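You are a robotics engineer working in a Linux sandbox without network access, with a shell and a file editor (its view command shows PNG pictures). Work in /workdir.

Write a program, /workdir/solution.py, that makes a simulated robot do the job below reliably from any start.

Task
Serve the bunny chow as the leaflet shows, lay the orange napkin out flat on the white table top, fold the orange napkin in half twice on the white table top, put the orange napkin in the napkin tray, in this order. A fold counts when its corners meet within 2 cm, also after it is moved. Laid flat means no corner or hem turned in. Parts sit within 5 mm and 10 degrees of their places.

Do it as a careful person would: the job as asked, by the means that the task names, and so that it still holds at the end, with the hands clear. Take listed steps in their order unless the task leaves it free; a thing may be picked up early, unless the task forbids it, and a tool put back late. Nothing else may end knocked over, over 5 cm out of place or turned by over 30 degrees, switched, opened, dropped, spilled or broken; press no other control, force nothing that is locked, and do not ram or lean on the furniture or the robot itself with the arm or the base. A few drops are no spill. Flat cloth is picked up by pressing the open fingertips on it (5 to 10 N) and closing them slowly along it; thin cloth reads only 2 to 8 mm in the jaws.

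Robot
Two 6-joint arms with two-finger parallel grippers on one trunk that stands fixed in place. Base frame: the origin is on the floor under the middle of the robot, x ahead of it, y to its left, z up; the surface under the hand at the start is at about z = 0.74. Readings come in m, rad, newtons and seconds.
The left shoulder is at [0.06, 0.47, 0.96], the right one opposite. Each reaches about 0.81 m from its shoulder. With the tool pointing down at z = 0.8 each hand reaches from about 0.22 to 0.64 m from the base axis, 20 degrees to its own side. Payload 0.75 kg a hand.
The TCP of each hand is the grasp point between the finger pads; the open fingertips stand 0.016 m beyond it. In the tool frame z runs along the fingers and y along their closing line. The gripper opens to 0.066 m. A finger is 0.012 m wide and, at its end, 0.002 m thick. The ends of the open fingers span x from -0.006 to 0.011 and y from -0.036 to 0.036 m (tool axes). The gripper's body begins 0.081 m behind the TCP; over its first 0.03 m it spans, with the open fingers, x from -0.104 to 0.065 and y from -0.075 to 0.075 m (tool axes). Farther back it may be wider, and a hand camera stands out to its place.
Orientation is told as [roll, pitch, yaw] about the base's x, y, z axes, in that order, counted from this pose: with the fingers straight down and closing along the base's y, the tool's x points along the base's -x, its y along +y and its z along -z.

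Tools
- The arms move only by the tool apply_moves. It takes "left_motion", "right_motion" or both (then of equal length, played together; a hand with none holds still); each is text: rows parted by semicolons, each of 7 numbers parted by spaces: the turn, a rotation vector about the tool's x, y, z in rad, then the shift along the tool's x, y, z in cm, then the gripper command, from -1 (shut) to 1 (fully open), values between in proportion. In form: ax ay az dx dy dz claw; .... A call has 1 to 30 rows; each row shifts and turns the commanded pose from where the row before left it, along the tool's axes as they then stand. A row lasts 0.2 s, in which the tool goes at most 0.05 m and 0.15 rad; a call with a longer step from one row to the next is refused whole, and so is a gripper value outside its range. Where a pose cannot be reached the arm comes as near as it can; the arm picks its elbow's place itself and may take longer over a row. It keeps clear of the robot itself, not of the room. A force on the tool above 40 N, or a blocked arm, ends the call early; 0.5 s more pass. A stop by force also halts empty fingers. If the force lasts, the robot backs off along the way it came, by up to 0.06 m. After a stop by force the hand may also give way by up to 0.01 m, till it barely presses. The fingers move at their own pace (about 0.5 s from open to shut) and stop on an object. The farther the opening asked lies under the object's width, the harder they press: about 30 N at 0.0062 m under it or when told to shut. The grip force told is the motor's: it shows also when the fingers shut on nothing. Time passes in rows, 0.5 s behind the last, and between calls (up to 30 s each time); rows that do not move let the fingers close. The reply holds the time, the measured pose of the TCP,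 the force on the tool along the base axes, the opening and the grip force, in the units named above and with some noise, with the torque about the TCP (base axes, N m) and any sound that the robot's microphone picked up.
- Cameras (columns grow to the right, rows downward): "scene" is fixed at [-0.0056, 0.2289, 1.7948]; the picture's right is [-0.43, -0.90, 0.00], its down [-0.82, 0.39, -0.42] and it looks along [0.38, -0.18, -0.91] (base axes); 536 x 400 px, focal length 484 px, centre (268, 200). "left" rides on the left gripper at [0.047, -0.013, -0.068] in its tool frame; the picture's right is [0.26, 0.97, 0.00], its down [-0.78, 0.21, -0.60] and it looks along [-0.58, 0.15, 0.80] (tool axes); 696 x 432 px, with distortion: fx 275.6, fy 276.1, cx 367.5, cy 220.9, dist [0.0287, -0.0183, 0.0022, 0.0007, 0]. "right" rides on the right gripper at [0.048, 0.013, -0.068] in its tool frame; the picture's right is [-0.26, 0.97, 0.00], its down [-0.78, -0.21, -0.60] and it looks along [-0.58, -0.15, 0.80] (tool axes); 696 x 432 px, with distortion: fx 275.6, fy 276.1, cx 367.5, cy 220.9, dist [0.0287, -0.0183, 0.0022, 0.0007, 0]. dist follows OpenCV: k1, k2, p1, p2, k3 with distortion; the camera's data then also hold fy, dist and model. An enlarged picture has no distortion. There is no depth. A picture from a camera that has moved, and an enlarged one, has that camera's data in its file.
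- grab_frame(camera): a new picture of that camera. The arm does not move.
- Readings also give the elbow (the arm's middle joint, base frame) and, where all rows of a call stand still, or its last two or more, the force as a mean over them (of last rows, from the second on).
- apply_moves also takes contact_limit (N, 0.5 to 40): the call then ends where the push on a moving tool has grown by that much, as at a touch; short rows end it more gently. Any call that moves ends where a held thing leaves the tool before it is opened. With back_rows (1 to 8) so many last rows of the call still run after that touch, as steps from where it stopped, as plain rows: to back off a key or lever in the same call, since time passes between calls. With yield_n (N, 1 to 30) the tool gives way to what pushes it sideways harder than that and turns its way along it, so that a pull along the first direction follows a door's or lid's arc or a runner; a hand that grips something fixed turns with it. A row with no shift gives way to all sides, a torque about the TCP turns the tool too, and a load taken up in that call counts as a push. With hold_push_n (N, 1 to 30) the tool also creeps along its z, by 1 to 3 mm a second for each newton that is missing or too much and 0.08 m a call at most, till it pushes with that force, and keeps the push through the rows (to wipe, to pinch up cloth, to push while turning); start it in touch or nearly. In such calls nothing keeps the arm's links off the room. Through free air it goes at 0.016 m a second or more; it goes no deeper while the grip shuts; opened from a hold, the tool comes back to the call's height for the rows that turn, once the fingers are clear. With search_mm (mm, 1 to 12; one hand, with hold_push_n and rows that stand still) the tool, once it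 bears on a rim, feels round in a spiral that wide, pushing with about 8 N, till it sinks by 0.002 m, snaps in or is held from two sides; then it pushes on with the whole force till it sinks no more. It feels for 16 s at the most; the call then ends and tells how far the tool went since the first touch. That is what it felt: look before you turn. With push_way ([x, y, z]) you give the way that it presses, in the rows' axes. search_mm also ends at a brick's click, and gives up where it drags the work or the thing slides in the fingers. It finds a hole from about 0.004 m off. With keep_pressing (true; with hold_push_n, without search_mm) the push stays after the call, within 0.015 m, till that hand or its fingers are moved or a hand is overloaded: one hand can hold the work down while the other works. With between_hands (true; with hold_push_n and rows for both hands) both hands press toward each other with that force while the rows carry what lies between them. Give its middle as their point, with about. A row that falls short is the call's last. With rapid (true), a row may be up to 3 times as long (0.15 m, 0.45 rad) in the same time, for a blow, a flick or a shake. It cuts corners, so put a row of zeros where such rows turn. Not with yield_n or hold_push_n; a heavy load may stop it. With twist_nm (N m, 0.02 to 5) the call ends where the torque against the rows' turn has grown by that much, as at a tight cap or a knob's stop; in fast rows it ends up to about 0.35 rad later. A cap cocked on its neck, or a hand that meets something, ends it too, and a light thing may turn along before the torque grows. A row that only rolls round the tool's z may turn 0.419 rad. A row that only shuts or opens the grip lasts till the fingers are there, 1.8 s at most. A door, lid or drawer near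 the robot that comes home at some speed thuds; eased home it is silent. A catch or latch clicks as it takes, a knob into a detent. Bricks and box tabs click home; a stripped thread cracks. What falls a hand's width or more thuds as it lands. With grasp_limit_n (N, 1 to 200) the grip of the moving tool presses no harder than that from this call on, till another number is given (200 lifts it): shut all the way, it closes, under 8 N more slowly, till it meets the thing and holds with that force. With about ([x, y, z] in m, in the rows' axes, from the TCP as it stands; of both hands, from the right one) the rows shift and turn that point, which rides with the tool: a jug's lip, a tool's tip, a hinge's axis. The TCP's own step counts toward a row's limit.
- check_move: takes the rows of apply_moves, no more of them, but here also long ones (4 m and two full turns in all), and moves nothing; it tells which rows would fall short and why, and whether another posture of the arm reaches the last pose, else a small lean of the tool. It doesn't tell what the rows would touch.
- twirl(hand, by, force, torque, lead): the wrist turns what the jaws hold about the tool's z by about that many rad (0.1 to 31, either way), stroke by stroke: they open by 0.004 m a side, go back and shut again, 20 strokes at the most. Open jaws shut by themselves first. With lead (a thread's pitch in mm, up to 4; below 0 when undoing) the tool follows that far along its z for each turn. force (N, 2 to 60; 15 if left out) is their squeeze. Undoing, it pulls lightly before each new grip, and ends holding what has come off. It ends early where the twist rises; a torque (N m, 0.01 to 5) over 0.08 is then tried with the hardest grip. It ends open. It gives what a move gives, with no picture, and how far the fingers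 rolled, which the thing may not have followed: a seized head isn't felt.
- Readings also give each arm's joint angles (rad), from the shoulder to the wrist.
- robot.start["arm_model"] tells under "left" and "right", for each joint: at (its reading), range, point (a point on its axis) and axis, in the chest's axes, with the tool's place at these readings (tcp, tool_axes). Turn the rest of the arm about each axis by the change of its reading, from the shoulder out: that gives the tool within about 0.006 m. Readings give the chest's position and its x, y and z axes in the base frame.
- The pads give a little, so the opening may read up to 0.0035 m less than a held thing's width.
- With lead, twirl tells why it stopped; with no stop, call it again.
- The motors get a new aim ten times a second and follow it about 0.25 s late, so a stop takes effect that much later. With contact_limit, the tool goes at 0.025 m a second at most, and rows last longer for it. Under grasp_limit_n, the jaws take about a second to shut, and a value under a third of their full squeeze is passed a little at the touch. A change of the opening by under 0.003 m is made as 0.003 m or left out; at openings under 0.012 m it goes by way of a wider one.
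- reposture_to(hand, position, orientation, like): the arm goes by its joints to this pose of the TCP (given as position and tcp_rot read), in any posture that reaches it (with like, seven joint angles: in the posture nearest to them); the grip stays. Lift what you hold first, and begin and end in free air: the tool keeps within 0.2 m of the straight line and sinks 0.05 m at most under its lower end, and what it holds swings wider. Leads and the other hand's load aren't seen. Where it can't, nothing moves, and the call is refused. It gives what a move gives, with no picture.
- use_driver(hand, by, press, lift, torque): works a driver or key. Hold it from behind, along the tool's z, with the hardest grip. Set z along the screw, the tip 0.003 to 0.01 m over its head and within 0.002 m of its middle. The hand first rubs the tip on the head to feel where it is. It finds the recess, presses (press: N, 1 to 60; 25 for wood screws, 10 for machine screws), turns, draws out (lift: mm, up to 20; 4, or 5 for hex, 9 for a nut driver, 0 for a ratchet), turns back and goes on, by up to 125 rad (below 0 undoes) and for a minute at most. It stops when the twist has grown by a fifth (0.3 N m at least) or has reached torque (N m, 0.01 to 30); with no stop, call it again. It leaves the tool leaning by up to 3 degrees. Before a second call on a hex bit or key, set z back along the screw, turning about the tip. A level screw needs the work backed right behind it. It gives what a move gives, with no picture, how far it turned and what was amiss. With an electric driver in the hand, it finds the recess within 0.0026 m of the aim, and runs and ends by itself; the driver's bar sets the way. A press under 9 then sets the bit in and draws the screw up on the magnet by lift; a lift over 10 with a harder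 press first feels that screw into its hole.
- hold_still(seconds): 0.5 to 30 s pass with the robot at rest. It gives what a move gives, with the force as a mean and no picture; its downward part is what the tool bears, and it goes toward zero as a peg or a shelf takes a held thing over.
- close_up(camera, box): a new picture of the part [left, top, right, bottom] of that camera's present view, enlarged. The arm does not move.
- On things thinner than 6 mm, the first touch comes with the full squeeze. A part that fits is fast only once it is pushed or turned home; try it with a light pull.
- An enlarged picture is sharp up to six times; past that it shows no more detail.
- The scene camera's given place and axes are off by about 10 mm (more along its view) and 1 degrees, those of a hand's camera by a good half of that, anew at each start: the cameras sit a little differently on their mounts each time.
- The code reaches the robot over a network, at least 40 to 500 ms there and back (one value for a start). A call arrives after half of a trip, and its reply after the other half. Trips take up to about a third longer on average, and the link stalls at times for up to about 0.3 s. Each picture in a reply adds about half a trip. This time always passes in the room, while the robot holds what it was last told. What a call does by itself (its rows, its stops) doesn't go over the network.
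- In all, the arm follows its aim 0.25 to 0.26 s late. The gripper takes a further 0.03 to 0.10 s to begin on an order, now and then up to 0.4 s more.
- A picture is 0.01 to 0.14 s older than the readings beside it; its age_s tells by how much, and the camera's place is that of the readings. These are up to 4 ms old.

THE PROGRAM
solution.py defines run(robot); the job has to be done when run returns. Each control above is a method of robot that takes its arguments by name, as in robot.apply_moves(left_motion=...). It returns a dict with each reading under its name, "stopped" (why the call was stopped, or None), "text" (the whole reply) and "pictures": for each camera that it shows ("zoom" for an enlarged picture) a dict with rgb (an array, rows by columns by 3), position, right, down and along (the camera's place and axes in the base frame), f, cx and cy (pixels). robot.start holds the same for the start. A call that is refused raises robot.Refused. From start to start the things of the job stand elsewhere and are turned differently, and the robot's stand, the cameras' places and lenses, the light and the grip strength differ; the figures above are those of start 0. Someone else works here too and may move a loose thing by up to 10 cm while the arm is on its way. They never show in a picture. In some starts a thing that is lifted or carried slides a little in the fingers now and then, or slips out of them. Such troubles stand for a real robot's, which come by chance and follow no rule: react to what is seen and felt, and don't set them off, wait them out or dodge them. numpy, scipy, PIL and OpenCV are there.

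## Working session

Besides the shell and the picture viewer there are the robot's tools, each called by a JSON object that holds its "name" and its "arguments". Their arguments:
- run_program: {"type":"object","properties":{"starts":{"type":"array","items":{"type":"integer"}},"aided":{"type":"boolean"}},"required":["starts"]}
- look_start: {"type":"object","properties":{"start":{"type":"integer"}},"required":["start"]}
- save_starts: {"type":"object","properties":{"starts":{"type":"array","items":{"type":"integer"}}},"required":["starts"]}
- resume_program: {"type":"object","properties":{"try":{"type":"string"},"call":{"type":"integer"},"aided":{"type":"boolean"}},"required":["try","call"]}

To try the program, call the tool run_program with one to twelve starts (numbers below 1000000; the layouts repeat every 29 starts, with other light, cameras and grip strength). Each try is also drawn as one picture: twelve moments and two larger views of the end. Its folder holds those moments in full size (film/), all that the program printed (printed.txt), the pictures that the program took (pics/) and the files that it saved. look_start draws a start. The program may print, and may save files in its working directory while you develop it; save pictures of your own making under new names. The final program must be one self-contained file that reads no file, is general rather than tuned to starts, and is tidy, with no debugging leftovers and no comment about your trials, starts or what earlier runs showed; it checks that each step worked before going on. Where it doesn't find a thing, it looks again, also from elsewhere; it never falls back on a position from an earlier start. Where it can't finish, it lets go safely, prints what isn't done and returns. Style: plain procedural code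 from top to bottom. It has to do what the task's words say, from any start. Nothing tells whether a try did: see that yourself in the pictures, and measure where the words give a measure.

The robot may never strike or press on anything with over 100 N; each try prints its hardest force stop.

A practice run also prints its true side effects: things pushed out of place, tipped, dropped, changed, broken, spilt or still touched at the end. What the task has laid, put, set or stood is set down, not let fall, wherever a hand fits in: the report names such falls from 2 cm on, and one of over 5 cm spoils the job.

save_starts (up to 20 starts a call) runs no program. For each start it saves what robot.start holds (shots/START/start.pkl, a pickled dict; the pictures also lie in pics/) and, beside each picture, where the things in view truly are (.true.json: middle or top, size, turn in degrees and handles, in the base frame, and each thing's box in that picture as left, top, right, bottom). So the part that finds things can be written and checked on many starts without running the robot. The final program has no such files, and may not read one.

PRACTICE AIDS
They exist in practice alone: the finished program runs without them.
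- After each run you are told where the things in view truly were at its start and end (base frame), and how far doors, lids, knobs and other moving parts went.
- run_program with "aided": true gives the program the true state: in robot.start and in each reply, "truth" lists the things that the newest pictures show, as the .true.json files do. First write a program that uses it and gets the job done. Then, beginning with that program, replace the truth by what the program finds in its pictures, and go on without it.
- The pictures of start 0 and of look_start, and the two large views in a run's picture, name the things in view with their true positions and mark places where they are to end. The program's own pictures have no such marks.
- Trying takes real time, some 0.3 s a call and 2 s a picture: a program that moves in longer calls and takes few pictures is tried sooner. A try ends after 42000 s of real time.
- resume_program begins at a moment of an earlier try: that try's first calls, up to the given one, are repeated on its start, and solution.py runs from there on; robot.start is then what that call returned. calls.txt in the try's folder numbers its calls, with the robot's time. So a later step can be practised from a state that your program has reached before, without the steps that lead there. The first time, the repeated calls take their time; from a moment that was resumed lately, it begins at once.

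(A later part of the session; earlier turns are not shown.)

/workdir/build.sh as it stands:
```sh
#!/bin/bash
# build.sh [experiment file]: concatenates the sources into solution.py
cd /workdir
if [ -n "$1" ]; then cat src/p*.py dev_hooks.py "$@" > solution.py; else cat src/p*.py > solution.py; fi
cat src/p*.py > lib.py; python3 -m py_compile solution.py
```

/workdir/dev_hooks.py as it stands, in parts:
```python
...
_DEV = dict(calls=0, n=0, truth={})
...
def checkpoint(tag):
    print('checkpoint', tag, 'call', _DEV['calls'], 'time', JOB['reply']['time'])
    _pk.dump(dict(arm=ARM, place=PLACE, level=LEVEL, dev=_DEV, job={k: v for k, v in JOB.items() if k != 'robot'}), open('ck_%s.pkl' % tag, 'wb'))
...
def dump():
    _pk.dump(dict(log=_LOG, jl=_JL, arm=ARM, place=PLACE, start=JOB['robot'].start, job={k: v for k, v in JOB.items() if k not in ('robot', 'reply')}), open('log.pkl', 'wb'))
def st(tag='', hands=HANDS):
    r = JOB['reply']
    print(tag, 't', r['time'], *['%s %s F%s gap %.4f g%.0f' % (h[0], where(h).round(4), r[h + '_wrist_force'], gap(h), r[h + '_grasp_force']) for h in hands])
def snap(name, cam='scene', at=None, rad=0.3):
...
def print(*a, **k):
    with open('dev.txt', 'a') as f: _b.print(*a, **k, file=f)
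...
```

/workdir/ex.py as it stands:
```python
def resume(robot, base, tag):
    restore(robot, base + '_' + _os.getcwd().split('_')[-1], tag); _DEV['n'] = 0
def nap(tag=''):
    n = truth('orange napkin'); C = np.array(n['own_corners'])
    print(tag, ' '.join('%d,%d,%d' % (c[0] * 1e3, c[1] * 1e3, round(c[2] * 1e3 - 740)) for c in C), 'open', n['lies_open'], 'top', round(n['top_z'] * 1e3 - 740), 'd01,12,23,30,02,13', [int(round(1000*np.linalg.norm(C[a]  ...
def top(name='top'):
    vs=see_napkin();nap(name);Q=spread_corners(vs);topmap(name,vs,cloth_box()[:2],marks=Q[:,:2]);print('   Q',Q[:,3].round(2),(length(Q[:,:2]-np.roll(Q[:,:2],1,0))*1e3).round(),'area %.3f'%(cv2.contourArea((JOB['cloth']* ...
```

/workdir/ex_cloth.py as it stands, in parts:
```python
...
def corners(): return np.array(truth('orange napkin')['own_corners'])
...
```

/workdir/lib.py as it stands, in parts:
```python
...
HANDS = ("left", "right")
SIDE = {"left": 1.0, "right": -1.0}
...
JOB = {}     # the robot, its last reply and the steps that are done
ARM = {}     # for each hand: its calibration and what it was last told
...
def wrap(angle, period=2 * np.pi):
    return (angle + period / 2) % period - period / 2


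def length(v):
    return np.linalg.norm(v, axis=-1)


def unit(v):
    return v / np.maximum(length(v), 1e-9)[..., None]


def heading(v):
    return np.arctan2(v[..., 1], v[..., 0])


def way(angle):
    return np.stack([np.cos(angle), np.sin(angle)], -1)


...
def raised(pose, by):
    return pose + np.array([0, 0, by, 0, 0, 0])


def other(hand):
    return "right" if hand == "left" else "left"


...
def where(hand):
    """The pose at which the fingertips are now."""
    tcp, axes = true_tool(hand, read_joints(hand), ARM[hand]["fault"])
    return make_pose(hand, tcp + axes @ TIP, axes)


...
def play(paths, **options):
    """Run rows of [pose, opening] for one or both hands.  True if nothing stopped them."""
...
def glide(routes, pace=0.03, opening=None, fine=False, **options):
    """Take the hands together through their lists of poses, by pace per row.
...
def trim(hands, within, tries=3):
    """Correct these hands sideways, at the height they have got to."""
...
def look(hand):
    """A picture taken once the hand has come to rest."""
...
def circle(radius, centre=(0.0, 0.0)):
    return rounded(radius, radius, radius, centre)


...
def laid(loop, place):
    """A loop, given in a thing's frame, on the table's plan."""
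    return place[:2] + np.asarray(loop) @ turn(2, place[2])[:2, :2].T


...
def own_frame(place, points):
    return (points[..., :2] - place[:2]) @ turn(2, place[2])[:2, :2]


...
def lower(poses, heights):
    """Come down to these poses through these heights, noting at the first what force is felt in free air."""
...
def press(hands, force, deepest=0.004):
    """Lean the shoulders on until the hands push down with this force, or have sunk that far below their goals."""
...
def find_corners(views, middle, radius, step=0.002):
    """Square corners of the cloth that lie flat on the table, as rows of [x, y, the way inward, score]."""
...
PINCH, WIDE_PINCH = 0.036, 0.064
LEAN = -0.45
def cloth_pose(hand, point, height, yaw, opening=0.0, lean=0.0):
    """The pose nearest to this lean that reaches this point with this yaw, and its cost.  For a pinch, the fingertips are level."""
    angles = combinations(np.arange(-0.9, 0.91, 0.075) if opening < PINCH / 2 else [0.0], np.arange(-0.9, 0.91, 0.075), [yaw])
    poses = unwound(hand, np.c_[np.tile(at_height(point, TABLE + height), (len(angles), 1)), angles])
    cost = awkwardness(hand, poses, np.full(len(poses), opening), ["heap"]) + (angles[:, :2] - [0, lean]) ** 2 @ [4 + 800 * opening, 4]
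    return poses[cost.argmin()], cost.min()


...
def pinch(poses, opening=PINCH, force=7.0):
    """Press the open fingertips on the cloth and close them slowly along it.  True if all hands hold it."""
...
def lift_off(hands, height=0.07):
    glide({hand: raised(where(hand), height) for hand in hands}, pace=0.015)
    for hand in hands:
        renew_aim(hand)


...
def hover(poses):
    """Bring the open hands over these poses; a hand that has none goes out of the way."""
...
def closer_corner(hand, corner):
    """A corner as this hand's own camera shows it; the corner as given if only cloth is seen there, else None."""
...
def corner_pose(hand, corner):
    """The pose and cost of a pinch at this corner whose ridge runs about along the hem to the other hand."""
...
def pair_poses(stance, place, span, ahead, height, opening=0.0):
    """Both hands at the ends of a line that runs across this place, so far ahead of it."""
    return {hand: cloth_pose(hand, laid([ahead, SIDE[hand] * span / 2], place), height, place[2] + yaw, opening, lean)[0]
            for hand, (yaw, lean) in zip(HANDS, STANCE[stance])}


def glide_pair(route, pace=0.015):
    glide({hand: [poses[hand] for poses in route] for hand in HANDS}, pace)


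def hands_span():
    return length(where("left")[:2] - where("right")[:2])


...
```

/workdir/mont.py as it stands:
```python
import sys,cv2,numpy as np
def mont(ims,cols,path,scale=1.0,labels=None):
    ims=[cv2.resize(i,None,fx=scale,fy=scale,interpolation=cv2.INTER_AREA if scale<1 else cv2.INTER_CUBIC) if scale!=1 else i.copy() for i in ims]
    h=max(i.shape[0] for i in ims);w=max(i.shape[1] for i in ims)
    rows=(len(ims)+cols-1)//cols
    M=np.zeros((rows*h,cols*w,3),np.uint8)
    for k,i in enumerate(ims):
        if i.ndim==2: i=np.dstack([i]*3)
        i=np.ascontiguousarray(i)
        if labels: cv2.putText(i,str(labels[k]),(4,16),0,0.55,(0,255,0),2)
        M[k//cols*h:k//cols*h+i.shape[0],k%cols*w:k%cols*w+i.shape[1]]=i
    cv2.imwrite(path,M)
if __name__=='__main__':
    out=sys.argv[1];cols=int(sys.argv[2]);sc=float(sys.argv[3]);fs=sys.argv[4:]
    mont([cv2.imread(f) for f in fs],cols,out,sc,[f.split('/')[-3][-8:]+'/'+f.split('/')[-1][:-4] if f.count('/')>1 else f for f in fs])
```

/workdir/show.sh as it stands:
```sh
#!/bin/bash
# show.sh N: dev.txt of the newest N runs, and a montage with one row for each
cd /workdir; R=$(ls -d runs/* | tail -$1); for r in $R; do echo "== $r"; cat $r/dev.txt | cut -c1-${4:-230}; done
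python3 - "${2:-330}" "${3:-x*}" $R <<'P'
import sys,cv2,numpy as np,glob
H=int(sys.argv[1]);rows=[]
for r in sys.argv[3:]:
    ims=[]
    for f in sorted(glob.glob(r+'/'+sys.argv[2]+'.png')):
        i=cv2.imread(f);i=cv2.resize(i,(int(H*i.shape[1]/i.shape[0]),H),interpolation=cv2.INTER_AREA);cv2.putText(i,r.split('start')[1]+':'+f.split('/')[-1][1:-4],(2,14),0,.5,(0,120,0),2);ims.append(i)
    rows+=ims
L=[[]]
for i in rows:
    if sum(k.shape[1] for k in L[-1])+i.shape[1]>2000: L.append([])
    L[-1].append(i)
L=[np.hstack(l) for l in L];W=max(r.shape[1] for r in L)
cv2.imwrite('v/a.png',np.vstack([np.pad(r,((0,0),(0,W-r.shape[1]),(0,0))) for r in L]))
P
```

```bash
cd /workdir && ./show.sh 1 300 'x0[2-9]*'
```

```text
== runs/063_start13
top 262,140,1 268,-146,1 558,-148,6 555,144,1 open 0.97 top 6 d01,12,23,30,02,13 [286, 290, 292, 293, 413, 408]
   Q [0.59 0.9  0.96 0.83] [294. 296. 284. 292.] area 0.942
   corner left [-0.004  0.004  0.08   0.404]
   corner right [-0.002  0.002  0.08   0.114]
{'left': array([ 0.5409,  0.1385,  0.74  ,  0.    , -0.45  , -1.5674]), 'right': array([ 0.5488, -0.1295,  0.74  ,  0.    , -0.075 ,  1.5742])}
   touch [(array([ 2.5, -2.9,  2.5]), 6.3), (array([0.7, 1.2, 3.3]), 6.3)] gap [0.0011, 0.0016]
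pinched 279,141,1 282,-148,1 553,-140,4 552,132,7 open 0.94 top 13 d01,12,23,30,02,13 [289, 271, 272, 273, 392, 389]
apex 278,141,1 278,-146,1 427,-142,121 423,131,125 open 0.55 top 133 d01,12,23,30,02,13 [287, 191, 273, 191, 342, 336]
   land left [0.2679 0.1426 5.6    0.9049] []
   land right [ 0.2779 -0.1414  0.8     0.9566] []
late 278,141,1 278,-146,1 343,-141,43 336,131,45 open 0.54 top 55 d01,12,23,30,02,13 [287, 78, 272, 73, 292, 286]
   land left [0.2679 0.1426 5.6    0.9049] [[0.2719 0.1486 5.52   0.8944]]
   land right [ 0.2779 -0.1414  0.8     0.9566] [[ 0.2739 -0.1434  0.8     0.7925]]
down 270,143,1 270,-144,1 300,-139,8 302,134,11 open 0.5 top 17 d01,12,23,30,02,13 [287, 31, 273, 35, 284, 280]
 t 550.7 l [ 0.2943  0.1342  0.7468 -0.0639 -0.3805 -1.5751] F[1.0, -1.7, 3.9] gap 0.0011 g26 r [ 0.2956 -0.1289  0.7464 -0.0006 -0.1441  1.5718] F[-5.3, -5.3, 2.0] gap 0.0016 g26
{'left': array([0.2939, 0.1347]), 'right': array([ 0.2958, -0.1293])}
open 268,141,1 265,-142,1 284,-146,5 293,135,10 open 0.5 top 15 d01,12,23,30,02,13 [283, 20, 281, 27, 287, 279]
 t 553.5 l [ 0.2868  0.1355  0.7441 -0.0683 -0.3726 -1.5687] F[5.8, -4.2, 0.4] gap 0.0245 g0 r [ 0.2913 -0.1281  0.7443 -0.0731 -0.1442  1.5629] F[6.2, 6.9, 1.8] gap 0.0238 g0
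swept 231,141,1 223,-143,1 242,-147,1 255,134,10 open 0.5 top 15 d01,12,23,30,02,13 [284, 19, 281, 27, 288, 279]
 t 558.1 l [ 0.2487  0.1349  0.7451 -0.138  -0.3744 -1.5613] F[6.3, -4.4, 1.3] gap 0.0244 g1 r [ 0.2454 -0.1299  0.7465  0.0693 -0.1396  1.5783] F[-6.0, -7.2, 2.1] gap 0.0241 g0
off 228,142,1 224,-143,1 243,-147,1 253,135,13 open 0.5 top 15 d01,12,23,30,02,13 [285, 19, 282, 29, 289, 280]
top 228,142,1 224,-143,1 243,-147,1 253,135,13 open 0.5 top 15 d01,12,23,30,02,13 [285, 19, 282, 29, 289, 280]
   Q [0.55 0.85 0.64 0.57] [310. 148. 286. 153.] area 0.500
checkpoint f1 call 392 time 578.6
```

View /workdir/v/a.png

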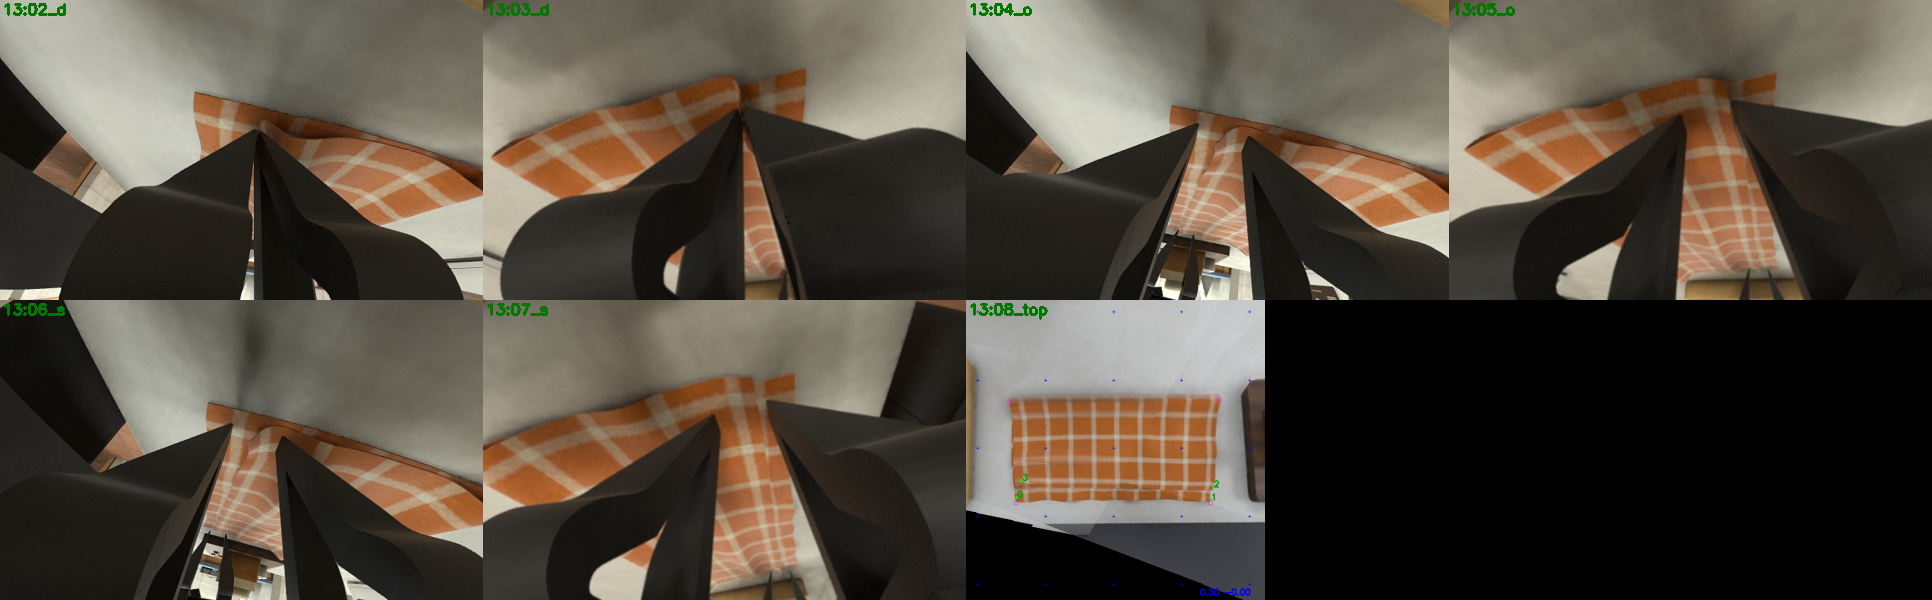

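```bash
cd /workdir && cat > e18.py <<'P'
def s_fold(corners, place, apex=.126):
    hover({hand: corner_pose(hand, corners[hand])[0] for hand in HANDS})
    seen = {hand: closer_corner(hand, corners[hand]) for hand in HANDS}
    poses = {hand: corner_pose(hand, seen[hand])[0] for hand in HANDS};print(poses)
    if not pinch(poses): return
    nap('pinched')
    start=np.r_[(poses['left'][:2]+poses['right'][:2])/2,heading(poses['left'][:2]-poses['right'][:2])-np.pi/2]
    span=hands_span();print('span',span)
    inset={h:abs(own_frame(start,seen[h][:2])[1]-own_frame(start,where(h)[:2])[1]) for h in HANDS};print(inset)
    mid=np.r_[place[:2],0.0]
    glide_pair([pair_poses('spread',start,span,0,.04),pair_poses('spread',start,span,-.11,.2)]+[pair_poses('spread',mid+s*(place-mid),span,.07*s,.3) for s in (0,.33,.67,1)],.02);nap('hang');st()
    snap('hang',at=[*place[:2],.85],rad=.28)
    glide_pair([pair_poses('spread',place,span,a,z) for a,z in ((.085,.28),(.0,.195),(-.072,apex))],.015);nap('apex');st();snap('apex',at=[*place[:2],.78],rad=.24)
    glide_pair([pair_poses('spread',place,span,a,z) for a,z in ((-.035,apex*.68),(-.0,apex*.36))],.015);nap('late');st()
    d=way(place[2]);land={}
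    for h in HANDS:
        guess=laid([.072,SIDE[h]*.146],place)
        v=look(h);f=find_corners([v],guess,.05,.002);print('   land',h,guess,f[:2]);cv2.imwrite('x%02d_l%s.png'%(_DEV['n'],h),v['rgb'][...,::-1])
        f=f[np.abs(wrap(f[:,2]-place[2]+SIDE[h]*.75*np.pi))<.4];land[h]=f[0,:2] if len(f) else guess
    yaw=heading(land['left']-land['right'])-np.pi/2;d=way(yaw);s=way(yaw+np.pi/2)
    P={h:cloth_pose(h,land[h]-.041*d-SIDE[h]*inset[h]*s,0.0,yaw-SIDE[h]*np.pi/2,PINCH,LEAN)[0] for h in HANDS};print(P)
    glide({h:raised(P[h],.022)-np.r_[.015*d,0,0,0,0] for h in HANDS},.012)
    lower(P,[.012,.005]);trim(HANDS,.002,1);press(P,4.0,.016);nap('down');st()
    for h in HANDS: snap('d',h)
    steps = np.linspace(0.3, 1, 7)[:, None]
    play({hand: np.r_[ARM[hand]["goal"], 0.0] + steps * np.r_[.02*d, 0, 0, 0, 0, PINCH + 0.004] for hand in HANDS});nap('open');st()
    for h in HANDS: snap('o',h)
    lift_off(HANDS);nap('off')
    JOB['cloth']=place[:2]+circle(.1)
def run(robot):
    resume(robot,'059','flat')
    try:
        vs,Q=top()
        s_fold(dict(left=Q[0],right=Q[3]),np.array([.395,.06,-1.35]));vs,Q=top();checkpoint('f1')
    finally: dump()
P
./build.sh ex.py e18.py
```

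```text
(no output)
```

{"name": "resume_program", "arguments": {"try": "059_start13", "call": 340, "aided": true}}

```text
start 13: the program ran to its end; ended at 587 s after 53 calls; force stops 1, the hardest at 40 N; side effects: none; picture: runs/064_start13/film.png
truly, at the start (base frame, m): serving board middle [0.319, -0.219, 0.748], turned -88.0 degrees; curry-filled loaf middle [0.512, -0.316, 0.77], turned -111.0 degrees; bread plug middle [0.318, -0.527, 0.752], turned -5.0 degrees; sambal spoon middle [0.523, -0.102, 0.746], turned -70.0 degrees; carrot sambal dish middle [0.562, -0.445, 0.756], turned 80.0 degrees; chutney dish middle [0.366, -0.397, 0.756], turned -163.0 degrees; raita dish middle [0.291, -0.387, 0.756], turned 123.0 degrees; orange napkin middle [0.392, 0.056, 0.756], its own corners [[0.351, 0.074, 0.74], [0.337, 0.007, 0.755], [0.47, -0.067, 0.741], [0.454, 0.163, 0.743]], 35% lying open; white table top top [0.506, -0.01, 0.74], turned -90.0 degrees; tray top [0.331, 0.303, 0.745], turned -92.0 degrees; napkin tray middle [0.331, 0.303, 0.754], turned -92.0 degrees; leaflet middle [0.692, -0.094, 0.873], turned -95.0 degrees
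truly, at the end (base frame, m): serving board middle [0.314, -0.307, 0.748], turned -86.0 degrees; curry-filled loaf middle [0.31, -0.245, 0.779], turned 94.0 degrees; bread plug middle [0.312, -0.246, 0.812], turned 94.0 degrees; sambal spoon middle [0.262, -0.349, 0.755], turned -86.0 degrees; carrot sambal dish middle [0.365, -0.315, 0.765], turned -6.0 degrees; chutney dish middle [0.369, -0.379, 0.765], turned 113.0 degrees; raita dish middle [0.313, -0.352, 0.765], turned 39.0 degrees; orange napkin middle [0.419, 0.044, 0.743], its own corners [[0.57, -0.016, 0.741], [0.285, -0.049, 0.743], [0.288, 0.001, 0.741], [0.56, 0.032, 0.742]], 51% lying open; white table top top [0.506, -0.01, 0.74], turned -90.0 degrees; tray top [0.331, 0.303, 0.745], turned -92.0 degrees; leaflet middle [0.692, -0.094, 0.873], turned -95.0 degrees; napkin tray middle [0.331, 0.303, 0.754], turned -92.0 degrees
```

```bash
cd /workdir && ./show.sh 1 300 'x0[2-9]*'
```

```text
== runs/064_start13
top 262,140,1 268,-146,1 558,-148,6 555,144,1 open 0.97 top 6 d01,12,23,30,02,13 [286, 290, 292, 293, 413, 408]
   Q [0.62 0.91 0.95 0.82] [294. 294. 284. 292.] area 0.941
   corner left [-0.002  0.002  0.     0.315]
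   corner right [0.    0.004 0.08  0.058]
{'left': array([ 0.5235,  0.1379,  0.74  ,  0.    , -0.45  , -1.5778]), 'right': array([ 0.5316, -0.1252,  0.74  ,  0.    , -0.375 ,  1.3246])}
   touch [(array([-0.3, -1.2,  2.4]), 6.2), (array([1.7, 1.6, 5.1]), 6.0)] gap [0.0016, 0.0045]
pinched 292,150,1 285,-139,1 545,-138,0 539,146,0 open 0.9 top 14 d01,12,23,30,02,13 [289, 260, 284, 247, 383, 382]
span 0.2577922995864078
{'left': np.float64(0.014507659817559027), 'right': np.float64(0.019871162262203257)}
hang 552,33,41 279,-27,35 281,-60,278 554,4,292 open 0.1 top 299 d01,12,23,30,02,13 [280, 245, 281, 253, 372, 378]
 t 552.3 l [ 0.536   0.0203  1.0309  0.8037 -0.0114 -2.9228] F[-0.3, 0.1, 2.1] gap 0.0016 g26 r [ 0.2841 -0.0422  1.0306 -0.0137 -0.4371  0.2296] F[-2.8, -11.4, -4.4] gap 0.0018 g26
apex 565,20,1 286,-53,4 252,79,104 521,144,114 open 0.53 top 132 d01,12,23,30,02,13 [288, 169, 277, 173, 335, 326]
 t 557.0 l [ 0.5048  0.1583  0.862   0.2161 -0.3043 -2.9184] F[1.2, -0.9, 1.5] gap 0.0016 g26 r [ 0.2548  0.0957  0.8575 -0.0184 -0.441   0.233 ] F[-3.7, -18.5, -0.3] gap 0.0018 g26
late 565,20,1 286,-53,4 263,7,14 538,76,31 open 0.53 top 49 d01,12,23,30,02,13 [288, 65, 284, 69, 303, 284]
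 t 559.6 l [ 0.5197  0.0905  0.7784  0.2871 -0.1602 -2.9262] F[0.2, 0.2, 3.5] gap 0.0016 g27 r [ 0.2691  0.0209  0.7674  0.0421 -0.2863  0.2323] F[4.9, 14.5, -5.4] gap 0.0018 g26
   land left [0.5532 0.0217] [[0.5612 0.0277 2.64   0.9039]]
   land right [ 0.2683 -0.0422] [[ 0.2823 -0.0502  1.04    0.9402]
 [ 0.3183 -0.0402  2.64    0.4051]]
{'left': array([ 0.5362,  0.0633,  0.74  ,  0.    ,  0.375 , -2.8691]), 'right': array([ 0.2904, -0.0054,  0.74  ,  0.    , -0.45  ,  0.2725])}
down 568,-3,1 293,-60,3 294,-8,1 555,43,6 open 0.51 top 18 d01,12,23,30,02,13 [281, 52, 266, 48, 274, 282]
 t 565.9 l [ 0.5377  0.0601  0.7454  0.0129  0.3724 -2.8692] F[-11.3, 13.3, 7.2] gap 0.0016 g26 r [ 0.2907 -0.0038  0.7459  0.0022 -0.454   0.2712] F[-3.2, -8.7, 4.3] gap 0.0018 g26
   [381] stop: stopped in row 5 (left hand): the force on the tool passed its limit at 40 N (the readings are from after the stop); the commanded pose is now the measured one [('left hand out of reach, approached as far as the arm
open 570,-16,1 288,-52,2 293,1,1 559,32,2 open 0.51 top 18 d01,12,23,30,02,13 [284, 53, 268, 49, 278, 284]
 t 567.6 l [ 0.5441  0.0474  0.7593  0.0326  0.3837 -2.8652] F[7.5, -8.4, -1.0] gap 0.0308 g0 r [ 0.2939 -0.0089  0.7453  0.0124 -0.459   0.2679] F[-1.8, -6.0, 1.3] gap 0.0301 g0
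off 570,-16,1 285,-49,3 288,1,1 560,32,2 open 0.51 top 21 d01,12,23,30,02,13 [287, 50, 274, 49, 283, 287]
top 570,-16,1 285,-49,3 288,1,1 560,32,2 open 0.51 top 21 d01,12,23,30,02,13 [287, 50, 274, 49, 283, 287]
   Q [0.67 0.96 0.88 0.79] [146. 304. 144. 286.] area 0.479
checkpoint f1 call 393 time 586.3
```

View /workdir/v/a.png

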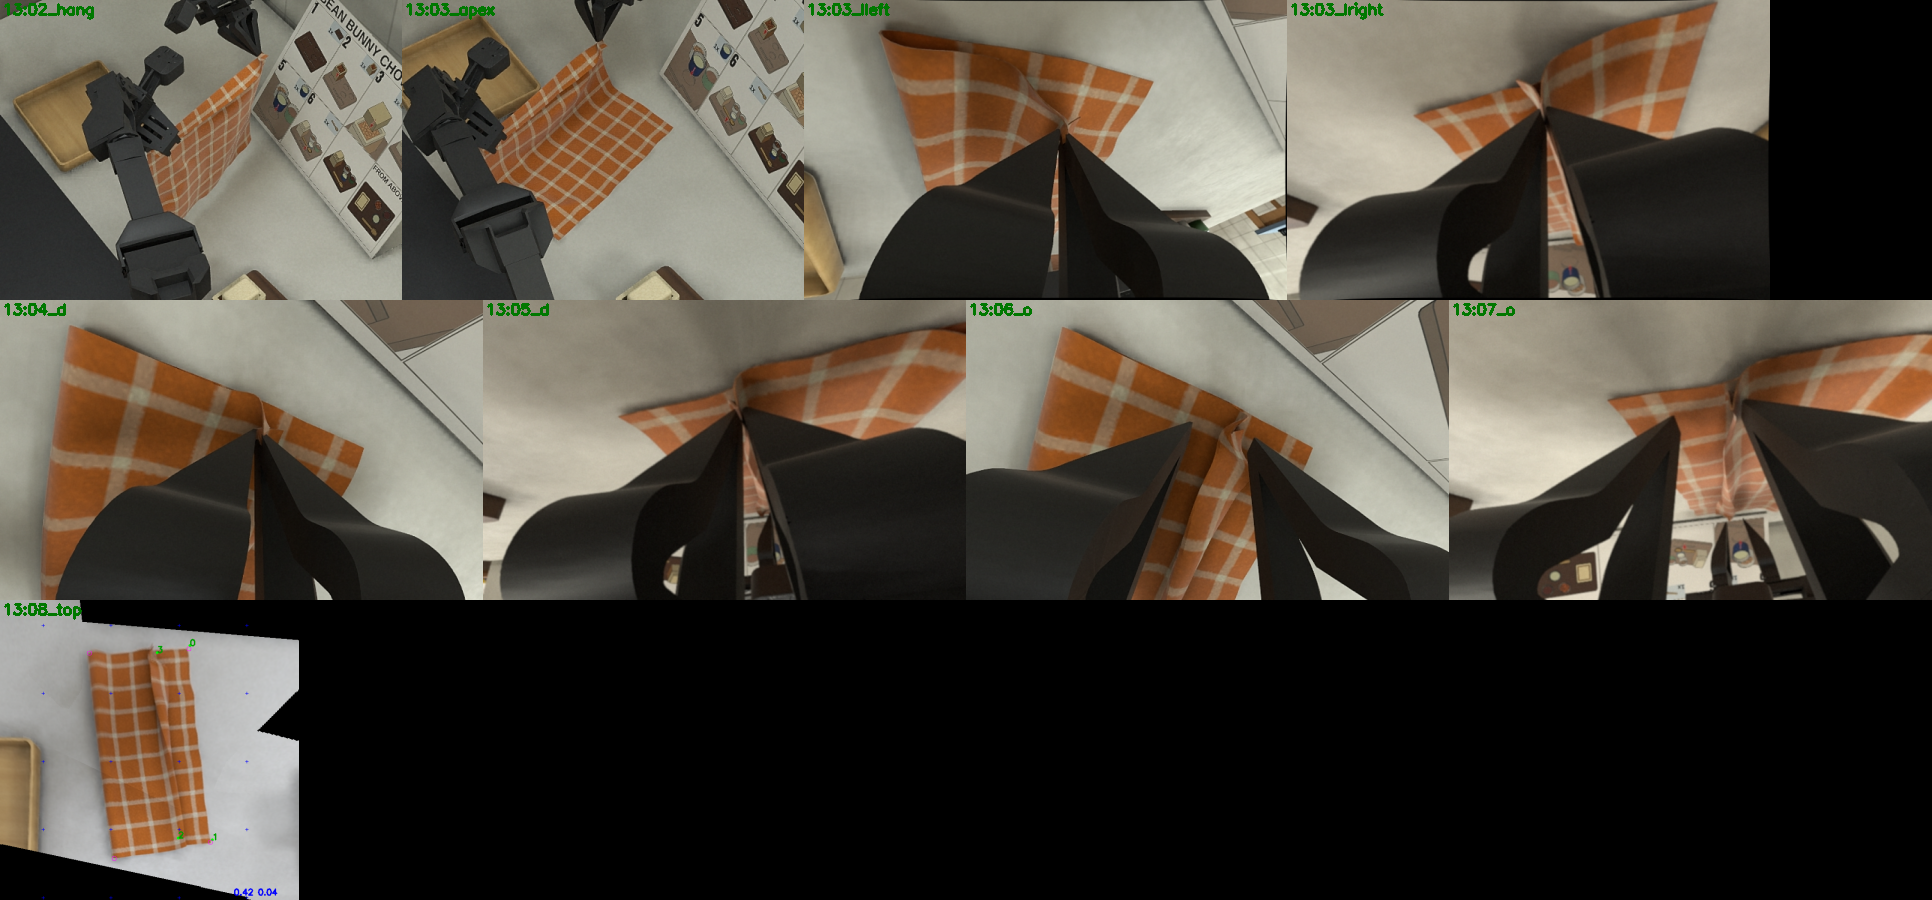

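```bash
cd /workdir && cat > e17.py <<'P'
def fold_over(lift, land, inside=.022, opening=.034, apex=.145, lean=-.4, drop=.028, force=7.0, side=.014, S=None):
    H=list(lift)
    d = unit(sum(land[h][:2]-lift[h][:2] for h in H)); 
    S = S or {h: way(heading(d)+np.pi/2)*np.sign(way(heading(d)+np.pi/2)@(lift[other(h)][:2]-lift[h][:2])) for h in H}
    def at(h,p,z,op=0.0): return cloth_pose(h,p,z,heading(S[h]),op,lean)[0]
    def grasp(): return {h: at(h,lift[h][:2]+(inside-opening/2)*d+side*S[h],0.0,opening) for h in H}
    def go(route): glide({h:[p[h] for p in route] for h in H},.015)
    hover(grasp())
    for h in H if len(H)>1 else []:
        c=closer_corner(h,lift[h])
        if c is not None: lift[h]=c
    P=grasp();print(P)
    ok=pinch(P,opening,force);nap('pinched')
    if not ok: return
    A={h:where(h)[:2] for h in H}
    for h in H: land[h]=land[h]-np.r_[(opening/2-.004)*d,0,0]
    def pt(back,z): return {h: at(h,land[h][:2]-back*d+side*S[h],z) for h in H}
    L=np.mean([length(land[h][:2]-A[h]) for h in H]);print('L',L)
    mid=np.mean([land[h][:2] for h in H],0)-.07*d
    def again():
        for h in H if len(H)>1 else []:
            v=look(h);f=find_corners([v],land[h][:2],.03,.002);print('   land',h,land[h],f[:1])
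            if len(f): land[h]=f[0]
    go([pt(L-.06,.075),pt(.138,apex)]);nap('apex');snap('apex',at=[*mid,.78],rad=.22)
    go([pt(.09,.105),pt(.055,.06)]);nap('late');again()
    go([pt(.028,drop)]);nap('down');st('',H)
    for h in H: snap('d',h)
    play({h:[np.r_[pt(b,drop)[h],o] for b,o in ((.024,0),(.02,.05),(.014,.05),(.008,.05))] for h in H});nap('open');st('',H)
    for h in H: snap('o',h)
    lift_off(H);nap('off')
    JOB['cloth']=mid+circle(.1)
def run(robot):
    resume(robot,'059','flat')
    try:
        vs,Q=top()
        fold_over(dict(left=Q[0],right=Q[3]),dict(left=Q[1],right=Q[2]));vs,Q=top();checkpoint('f1')
        fold_over(dict(left=(Q[0]+Q[1])/2),dict(left=(Q[2]+Q[3])/2),inside=.03,opening=.044,force=8,side=0.0,lean=0.0,S=dict(left=np.array([1.,0])));vs,Q=top();checkpoint('f2')
    finally: dump()
P
./build.sh ex.py e17.py
```

```text
(no output)
```

{"name": "resume_program", "arguments": {"try": "059_start13", "call": 340, "aided": true}}

```text
start 13: the program ran to its end; ended at 615 s after 75 calls; force stops 0; side effects: none; picture: runs/065_start13/film.png
truly, at the start (base frame, m): serving board middle [0.319, -0.219, 0.748], turned -88.0 degrees; curry-filled loaf middle [0.512, -0.316, 0.77], turned -111.0 degrees; bread plug middle [0.318, -0.527, 0.752], turned -5.0 degrees; sambal spoon middle [0.523, -0.102, 0.746], turned -70.0 degrees; carrot sambal dish middle [0.562, -0.445, 0.756], turned 80.0 degrees; chutney dish middle [0.366, -0.397, 0.756], turned -163.0 degrees; raita dish middle [0.291, -0.387, 0.756], turned 123.0 degrees; orange napkin middle [0.392, 0.056, 0.756], its own corners [[0.351, 0.074, 0.74], [0.337, 0.007, 0.755], [0.47, -0.067, 0.741], [0.454, 0.163, 0.743]], 35% lying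 open; white table top top [0.506, -0.01, 0.74], turned -90.0 degrees; tray top [0.331, 0.303, 0.745], turned -92.0 degrees; napkin tray middle [0.331, 0.303, 0.754], turned -92.0 degrees; leaflet middle [0.692, -0.094, 0.873], turned -95.0 degrees
truly, at the end (base frame, m): serving board middle [0.314, -0.307, 0.748], turned -86.0 degrees; curry-filled loaf middle [0.31, -0.245, 0.779], turned 94.0 degrees; bread plug middle [0.312, -0.246, 0.812], turned 94.0 degrees; sambal spoon middle [0.262, -0.349, 0.755], turned -86.0 degrees; carrot sambal dish middle [0.365, -0.315, 0.765], turned -6.0 degrees; chutney dish middle [0.369, -0.379, 0.765], turned 113.0 degrees; raita dish middle [0.313, -0.352, 0.765], turned 39.0 degrees; orange napkin middle [0.341, -0.036, 0.746], its own corners [[0.294, 0.056, 0.742], [0.274, -0.116, 0.741], [0.275, -0.12, 0.741], [0.311, -0.09, 0.765]], 31% lying open; white table top top [0.506, -0.01, 0.74], turned -90.0 degrees; tray top [0.331, 0.303, 0.745], turned -92.0 degrees; leaflet middle [0.692, -0.094, 0.873], turned -95.0 degrees; napkin tray middle [0.331, 0.303, 0.754], turned -92.0 degrees
```

```bash
cd /workdir && rm runs/*65_start13/x01*; ./show.sh 1 300
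```

```text
== runs/065_start13
top 262,140,1 268,-146,1 558,-148,6 555,144,1 open 0.97 top 6 d01,12,23,30,02,13 [286, 290, 292, 293, 413, 408]
   Q [0.59 0.86 0.96 0.83] [294. 296. 284. 292.] area 0.942
   corner left [-0.004  0.004  0.08   0.398]
   corner right [-0.002  0.002  0.08   0.11 ]
{'left': array([ 0.5409,  0.1385,  0.74  ,  0.    , -0.45  , -1.5674]), 'right': array([ 0.5488, -0.1295,  0.74  ,  0.    , -0.075 ,  1.5742])}
   touch [(array([ 0.6, -1.2,  2.2]), 8.0), (array([0.1, 1.1, 3.3]), 6.4)] gap [0.0042, 0.0018]
pinched 281,149,1 277,-140,1 552,-144,12 549,133,6 open 0.94 top 13 d01,12,23,30,02,13 [289, 275, 277, 269, 399, 385]
L 0.27293810849613775
apex 285,153,1 274,-134,1 420,-151,133 413,130,134 open 0.53 top 141 d01,12,23,30,02,13 [287, 198, 281, 186, 358, 327]
late 286,153,1 273,-134,1 335,-149,61 332,132,63 open 0.5 top 70 d01,12,23,30,02,13 [287, 88, 281, 80, 312, 279]
   land left [0.2669 0.1426 5.6    0.861 ] [[0.2769 0.1586 5.52   0.6428]]
   land right [ 0.2769 -0.1414  0.8     0.955 ] [[ 0.2689 -0.1334  0.8     0.9511]]
down 284,155,1 272,-131,1 301,-138,32 314,145,31 open 0.5 top 40 d01,12,23,30,02,13 [286, 43, 283, 44, 295, 281]
 t 551.6 l [ 0.3058  0.1446  0.7681 -0.0742 -0.3705 -1.5776] F[0.9, -1.6, 3.4] gap 0.0011 g26 r [ 0.296  -0.1207  0.7667  0.0074 -0.3731  1.5768] F[2.3, 1.9, 3.7] gap 0.0016 g8
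open 284,155,1 272,-131,1 273,-133,1 288,151,11 open 0.51 top 11 d01,12,23,30,02,13 [286, 2, 285, 11, 288, 283]
 t 554.9 l [ 0.2829  0.15    0.7583 -0.0939 -0.3483 -1.5666] F[7.0, -5.4, -6.7] gap 0.0499 g0 r [ 0.2738 -0.1242  0.7588  0.0906 -0.3579  1.5724] F[6.1, 6.5, -6.3] gap 0.0496 g0
off 284,155,1 272,-131,1 273,-133,1 288,151,11 open 0.51 top 11 d01,12,23,30,02,13 [286, 2, 285, 11, 288, 283]
top 284,155,1 272,-131,1 273,-133,1 288,151,11 open 0.51 top 11 d01,12,23,30,02,13 [286, 2, 285, 11, 288, 283]
   Q [0.81 0.76 0.79 0.8 ] [298. 144. 292. 142.] area 0.472
checkpoint f1 call 389 time 574.5
{'left': array([ 0.3489,  0.1509,  0.74  ,  0.    , -0.    ,  0.    ])}
   touch [(array([0.3, 0.9, 0.7]), 7.8)] gap [0.0034]
pinched 289,174,1 274,-117,1 275,-119,1 318,163,2 open 0.49 top 19 d01,12,23,30,02,13 [291, 2, 285, 31, 293, 283]
L 0.26700656887146246
apex 278,47,1 274,-116,1 275,-120,1 315,34,128 open 0.34 top 160 d01,12,23,30,02,13 [163, 4, 204, 133, 167, 201]
late 277,45,1 274,-116,1 275,-120,1 314,-44,42 open 0.31 top 77 d01,12,23,30,02,13 [161, 4, 95, 105, 165, 92]
down 293,56,2 274,-117,1 275,-120,1 315,-73,11 open 0.3 top 46 d01,12,23,30,02,13 [174, 3, 63, 131, 177, 61]
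 t 603.4 l [ 0.3403 -0.086   0.7621 -0.2789 -0.1413 -0.0018] F[1.2, -2.7, 2.4] gap 0.0023 g3
open 294,56,2 274,-116,1 275,-120,1 312,-93,26 open 0.31 top 31 d01,12,23,30,02,13 [173, 4, 52, 152, 177, 51]
 t 605.0 l [ 0.3376 -0.1055  0.756  -0.3557 -0.2099 -0.0013] F[2.7, -5.4, 0.9] gap 0.0504 g0
off 294,56,2 274,-116,1 275,-120,1 311,-90,25 open 0.31 top 32 d01,12,23,30,02,13 [173, 4, 53, 149, 177, 51]
top 294,56,2 274,-116,1 275,-120,1 311,-90,25 open 0.31 top 32 d01,12,23,30,02,13 [173, 4, 53, 149, 177, 51]
   Q [0.53 0.42 0.78 0.85] [142. 163. 198. 144.] area 0.277
checkpoint f2 call 415 time 614.3
```

View /workdir/v/a.png

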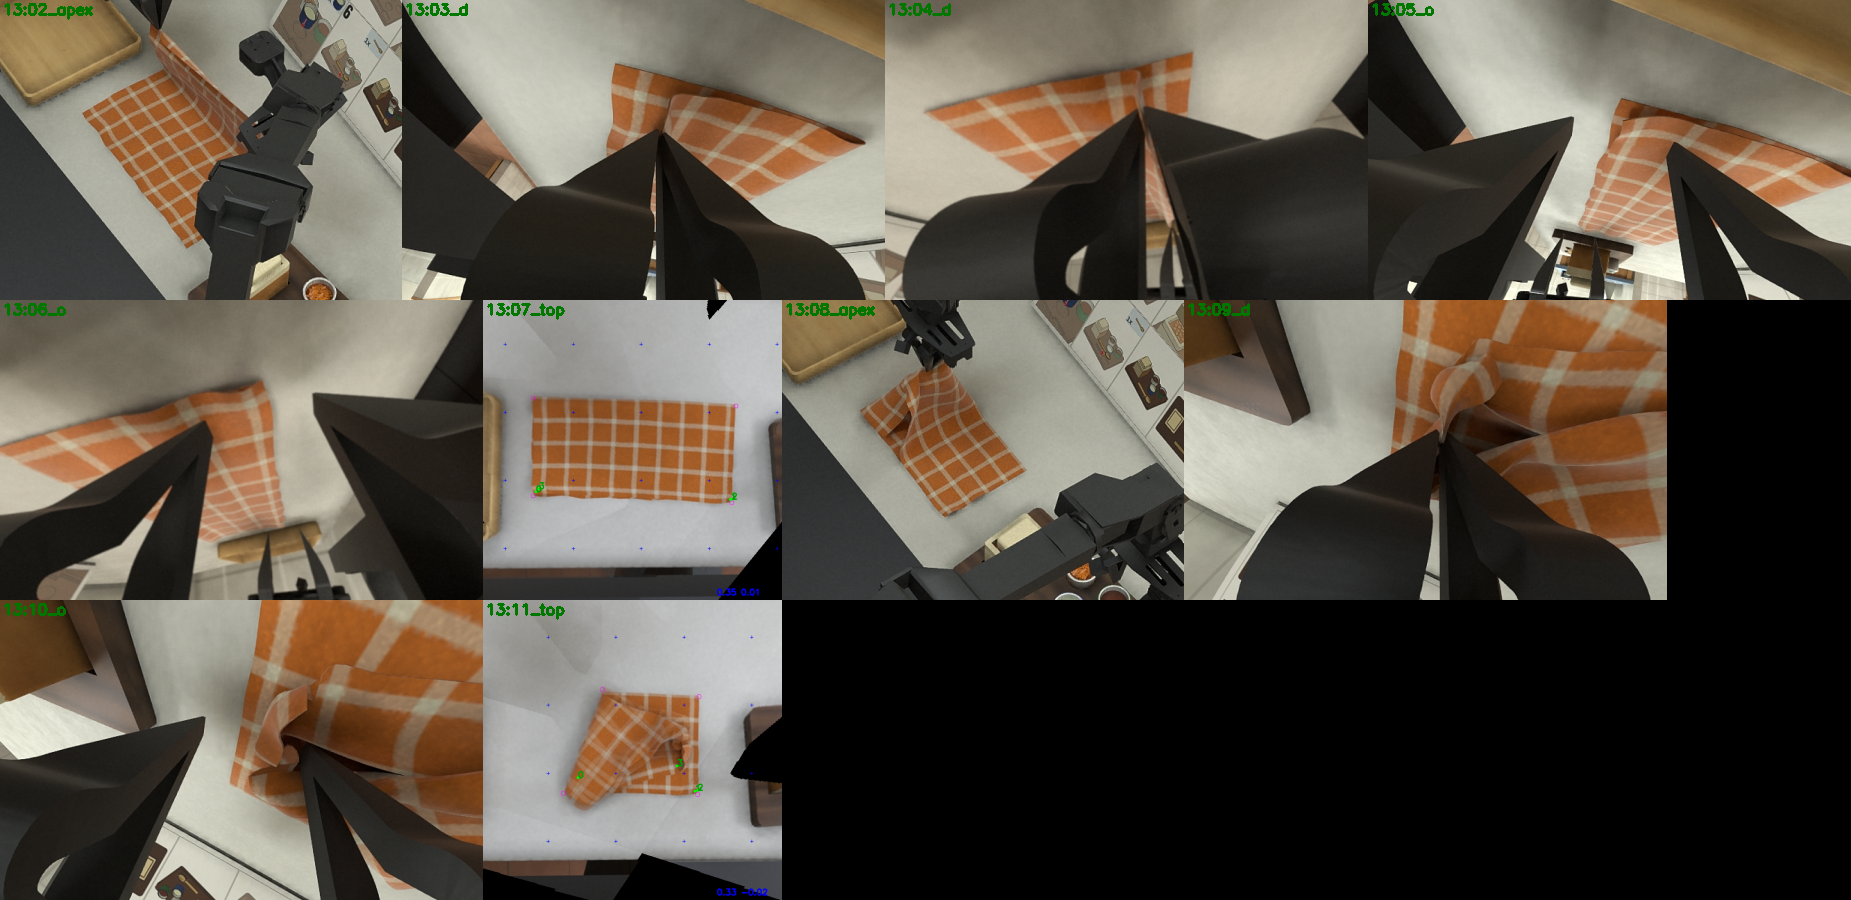

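```bash
cd /workdir && cat off.py t27.py
```

```text
# offline helpers
import pickle, copy, cv2, numpy as np
from lib import *
import lib
from mont import mont
np.set_printoptions(precision=4, suppress=True, linewidth=170)
def load(run):
    d=pickle.load(open(f'/workdir/runs/{run}/log.pkl','rb'))
    ARM.clear();ARM.update(d['arm']);PLACE.clear();PLACE.update(d['place']);JOB.update(d.get('job',{}))
    return d
def view_of(e):
    JOB['reply']=e['reply'];v=make_view(e['hand'],e['picture']);v['truth']=e.get('truth');v['tag']=e.get('tag');return v
def draw(view,pts,col=(0,255,0),im=None,s=1):
    im=cv2.resize(view['rgb'][...,::-1],None,fx=s,fy=s,interpolation=cv2.INTER_CUBIC) if im is None else im
    for p in project(view,pts):
        if np.abs(p).max()<3000: cv2.circle(im,(int((p[0]+.5)*s*16-8),int((p[1]+.5)*s*16-8)),10,col,-1,cv2.LINE_AA,4)
    return im
def crop(im,view,pts,s,m=15):
    p=project(view,pts);a=np.maximum(p.min(0)-m,0)*s;b=(p.max(0)+m)*s
    return im[int(a[1]):int(b[1]),int(a[0]):int(b[0])]
from off import *
d=load('059_start13')
def hp(p,o):
    return p[:3]+hand_points(o)@attitude(p).T
def apart(P,o=0):
    a,b=hp(P['left'],o),hp(P['right'],o);return length(a[:,None]-b).min()
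P={'left':np.array([.5127,.2262,.83,0,0,1.3238]),'right':np.array([.4584,.0705-.014,.83,0,-.6,.5746])};print('056',apart(P,.066))
for edge in (.136,.21,.286):
    PLACE['leaflet']=np.array([edge+.41,-.1,0]);PLACE['tray'][0]=edge+.17;print('edge',edge)
    def rep(tag,st,pl,span,ah,h,o=0):
        P=pair_poses(st,pl,span,ah,h,o);print('  ',tag,*['%s %s c%.1f'%(k[0],P[k][[0,1,3,4]].round(2),cloth_pose(k,P[k][:2],h,P[k][5],o,STANCE[st][k=='right'][1])[1]) for k in P],'apart %.3f'%apart(P,o))
    rep('pinch1','first fold',np.array([max(edge+.205,.38),0,0]),.252,0,0,.036)
    pl=np.array([max(edge+.175,.37),.01,-1.35])
    for ah,h in ((.085,.175),(.085,.137),(-.028,.1),(-.09,.012)): rep('lay1','first fold',pl,.252,ah,h)
    rep('pinch2','second fold',pl+[0,0,np.pi/2],.098,0,0,.064)
    pl=np.array([max(edge+.125,.335),.01,.35])
    for ah,h in ((-.085,.175),(-.085,.137),(.028,.1),(.09,.012)): rep('lay2','second fold',pl,.098,ah,h)
```

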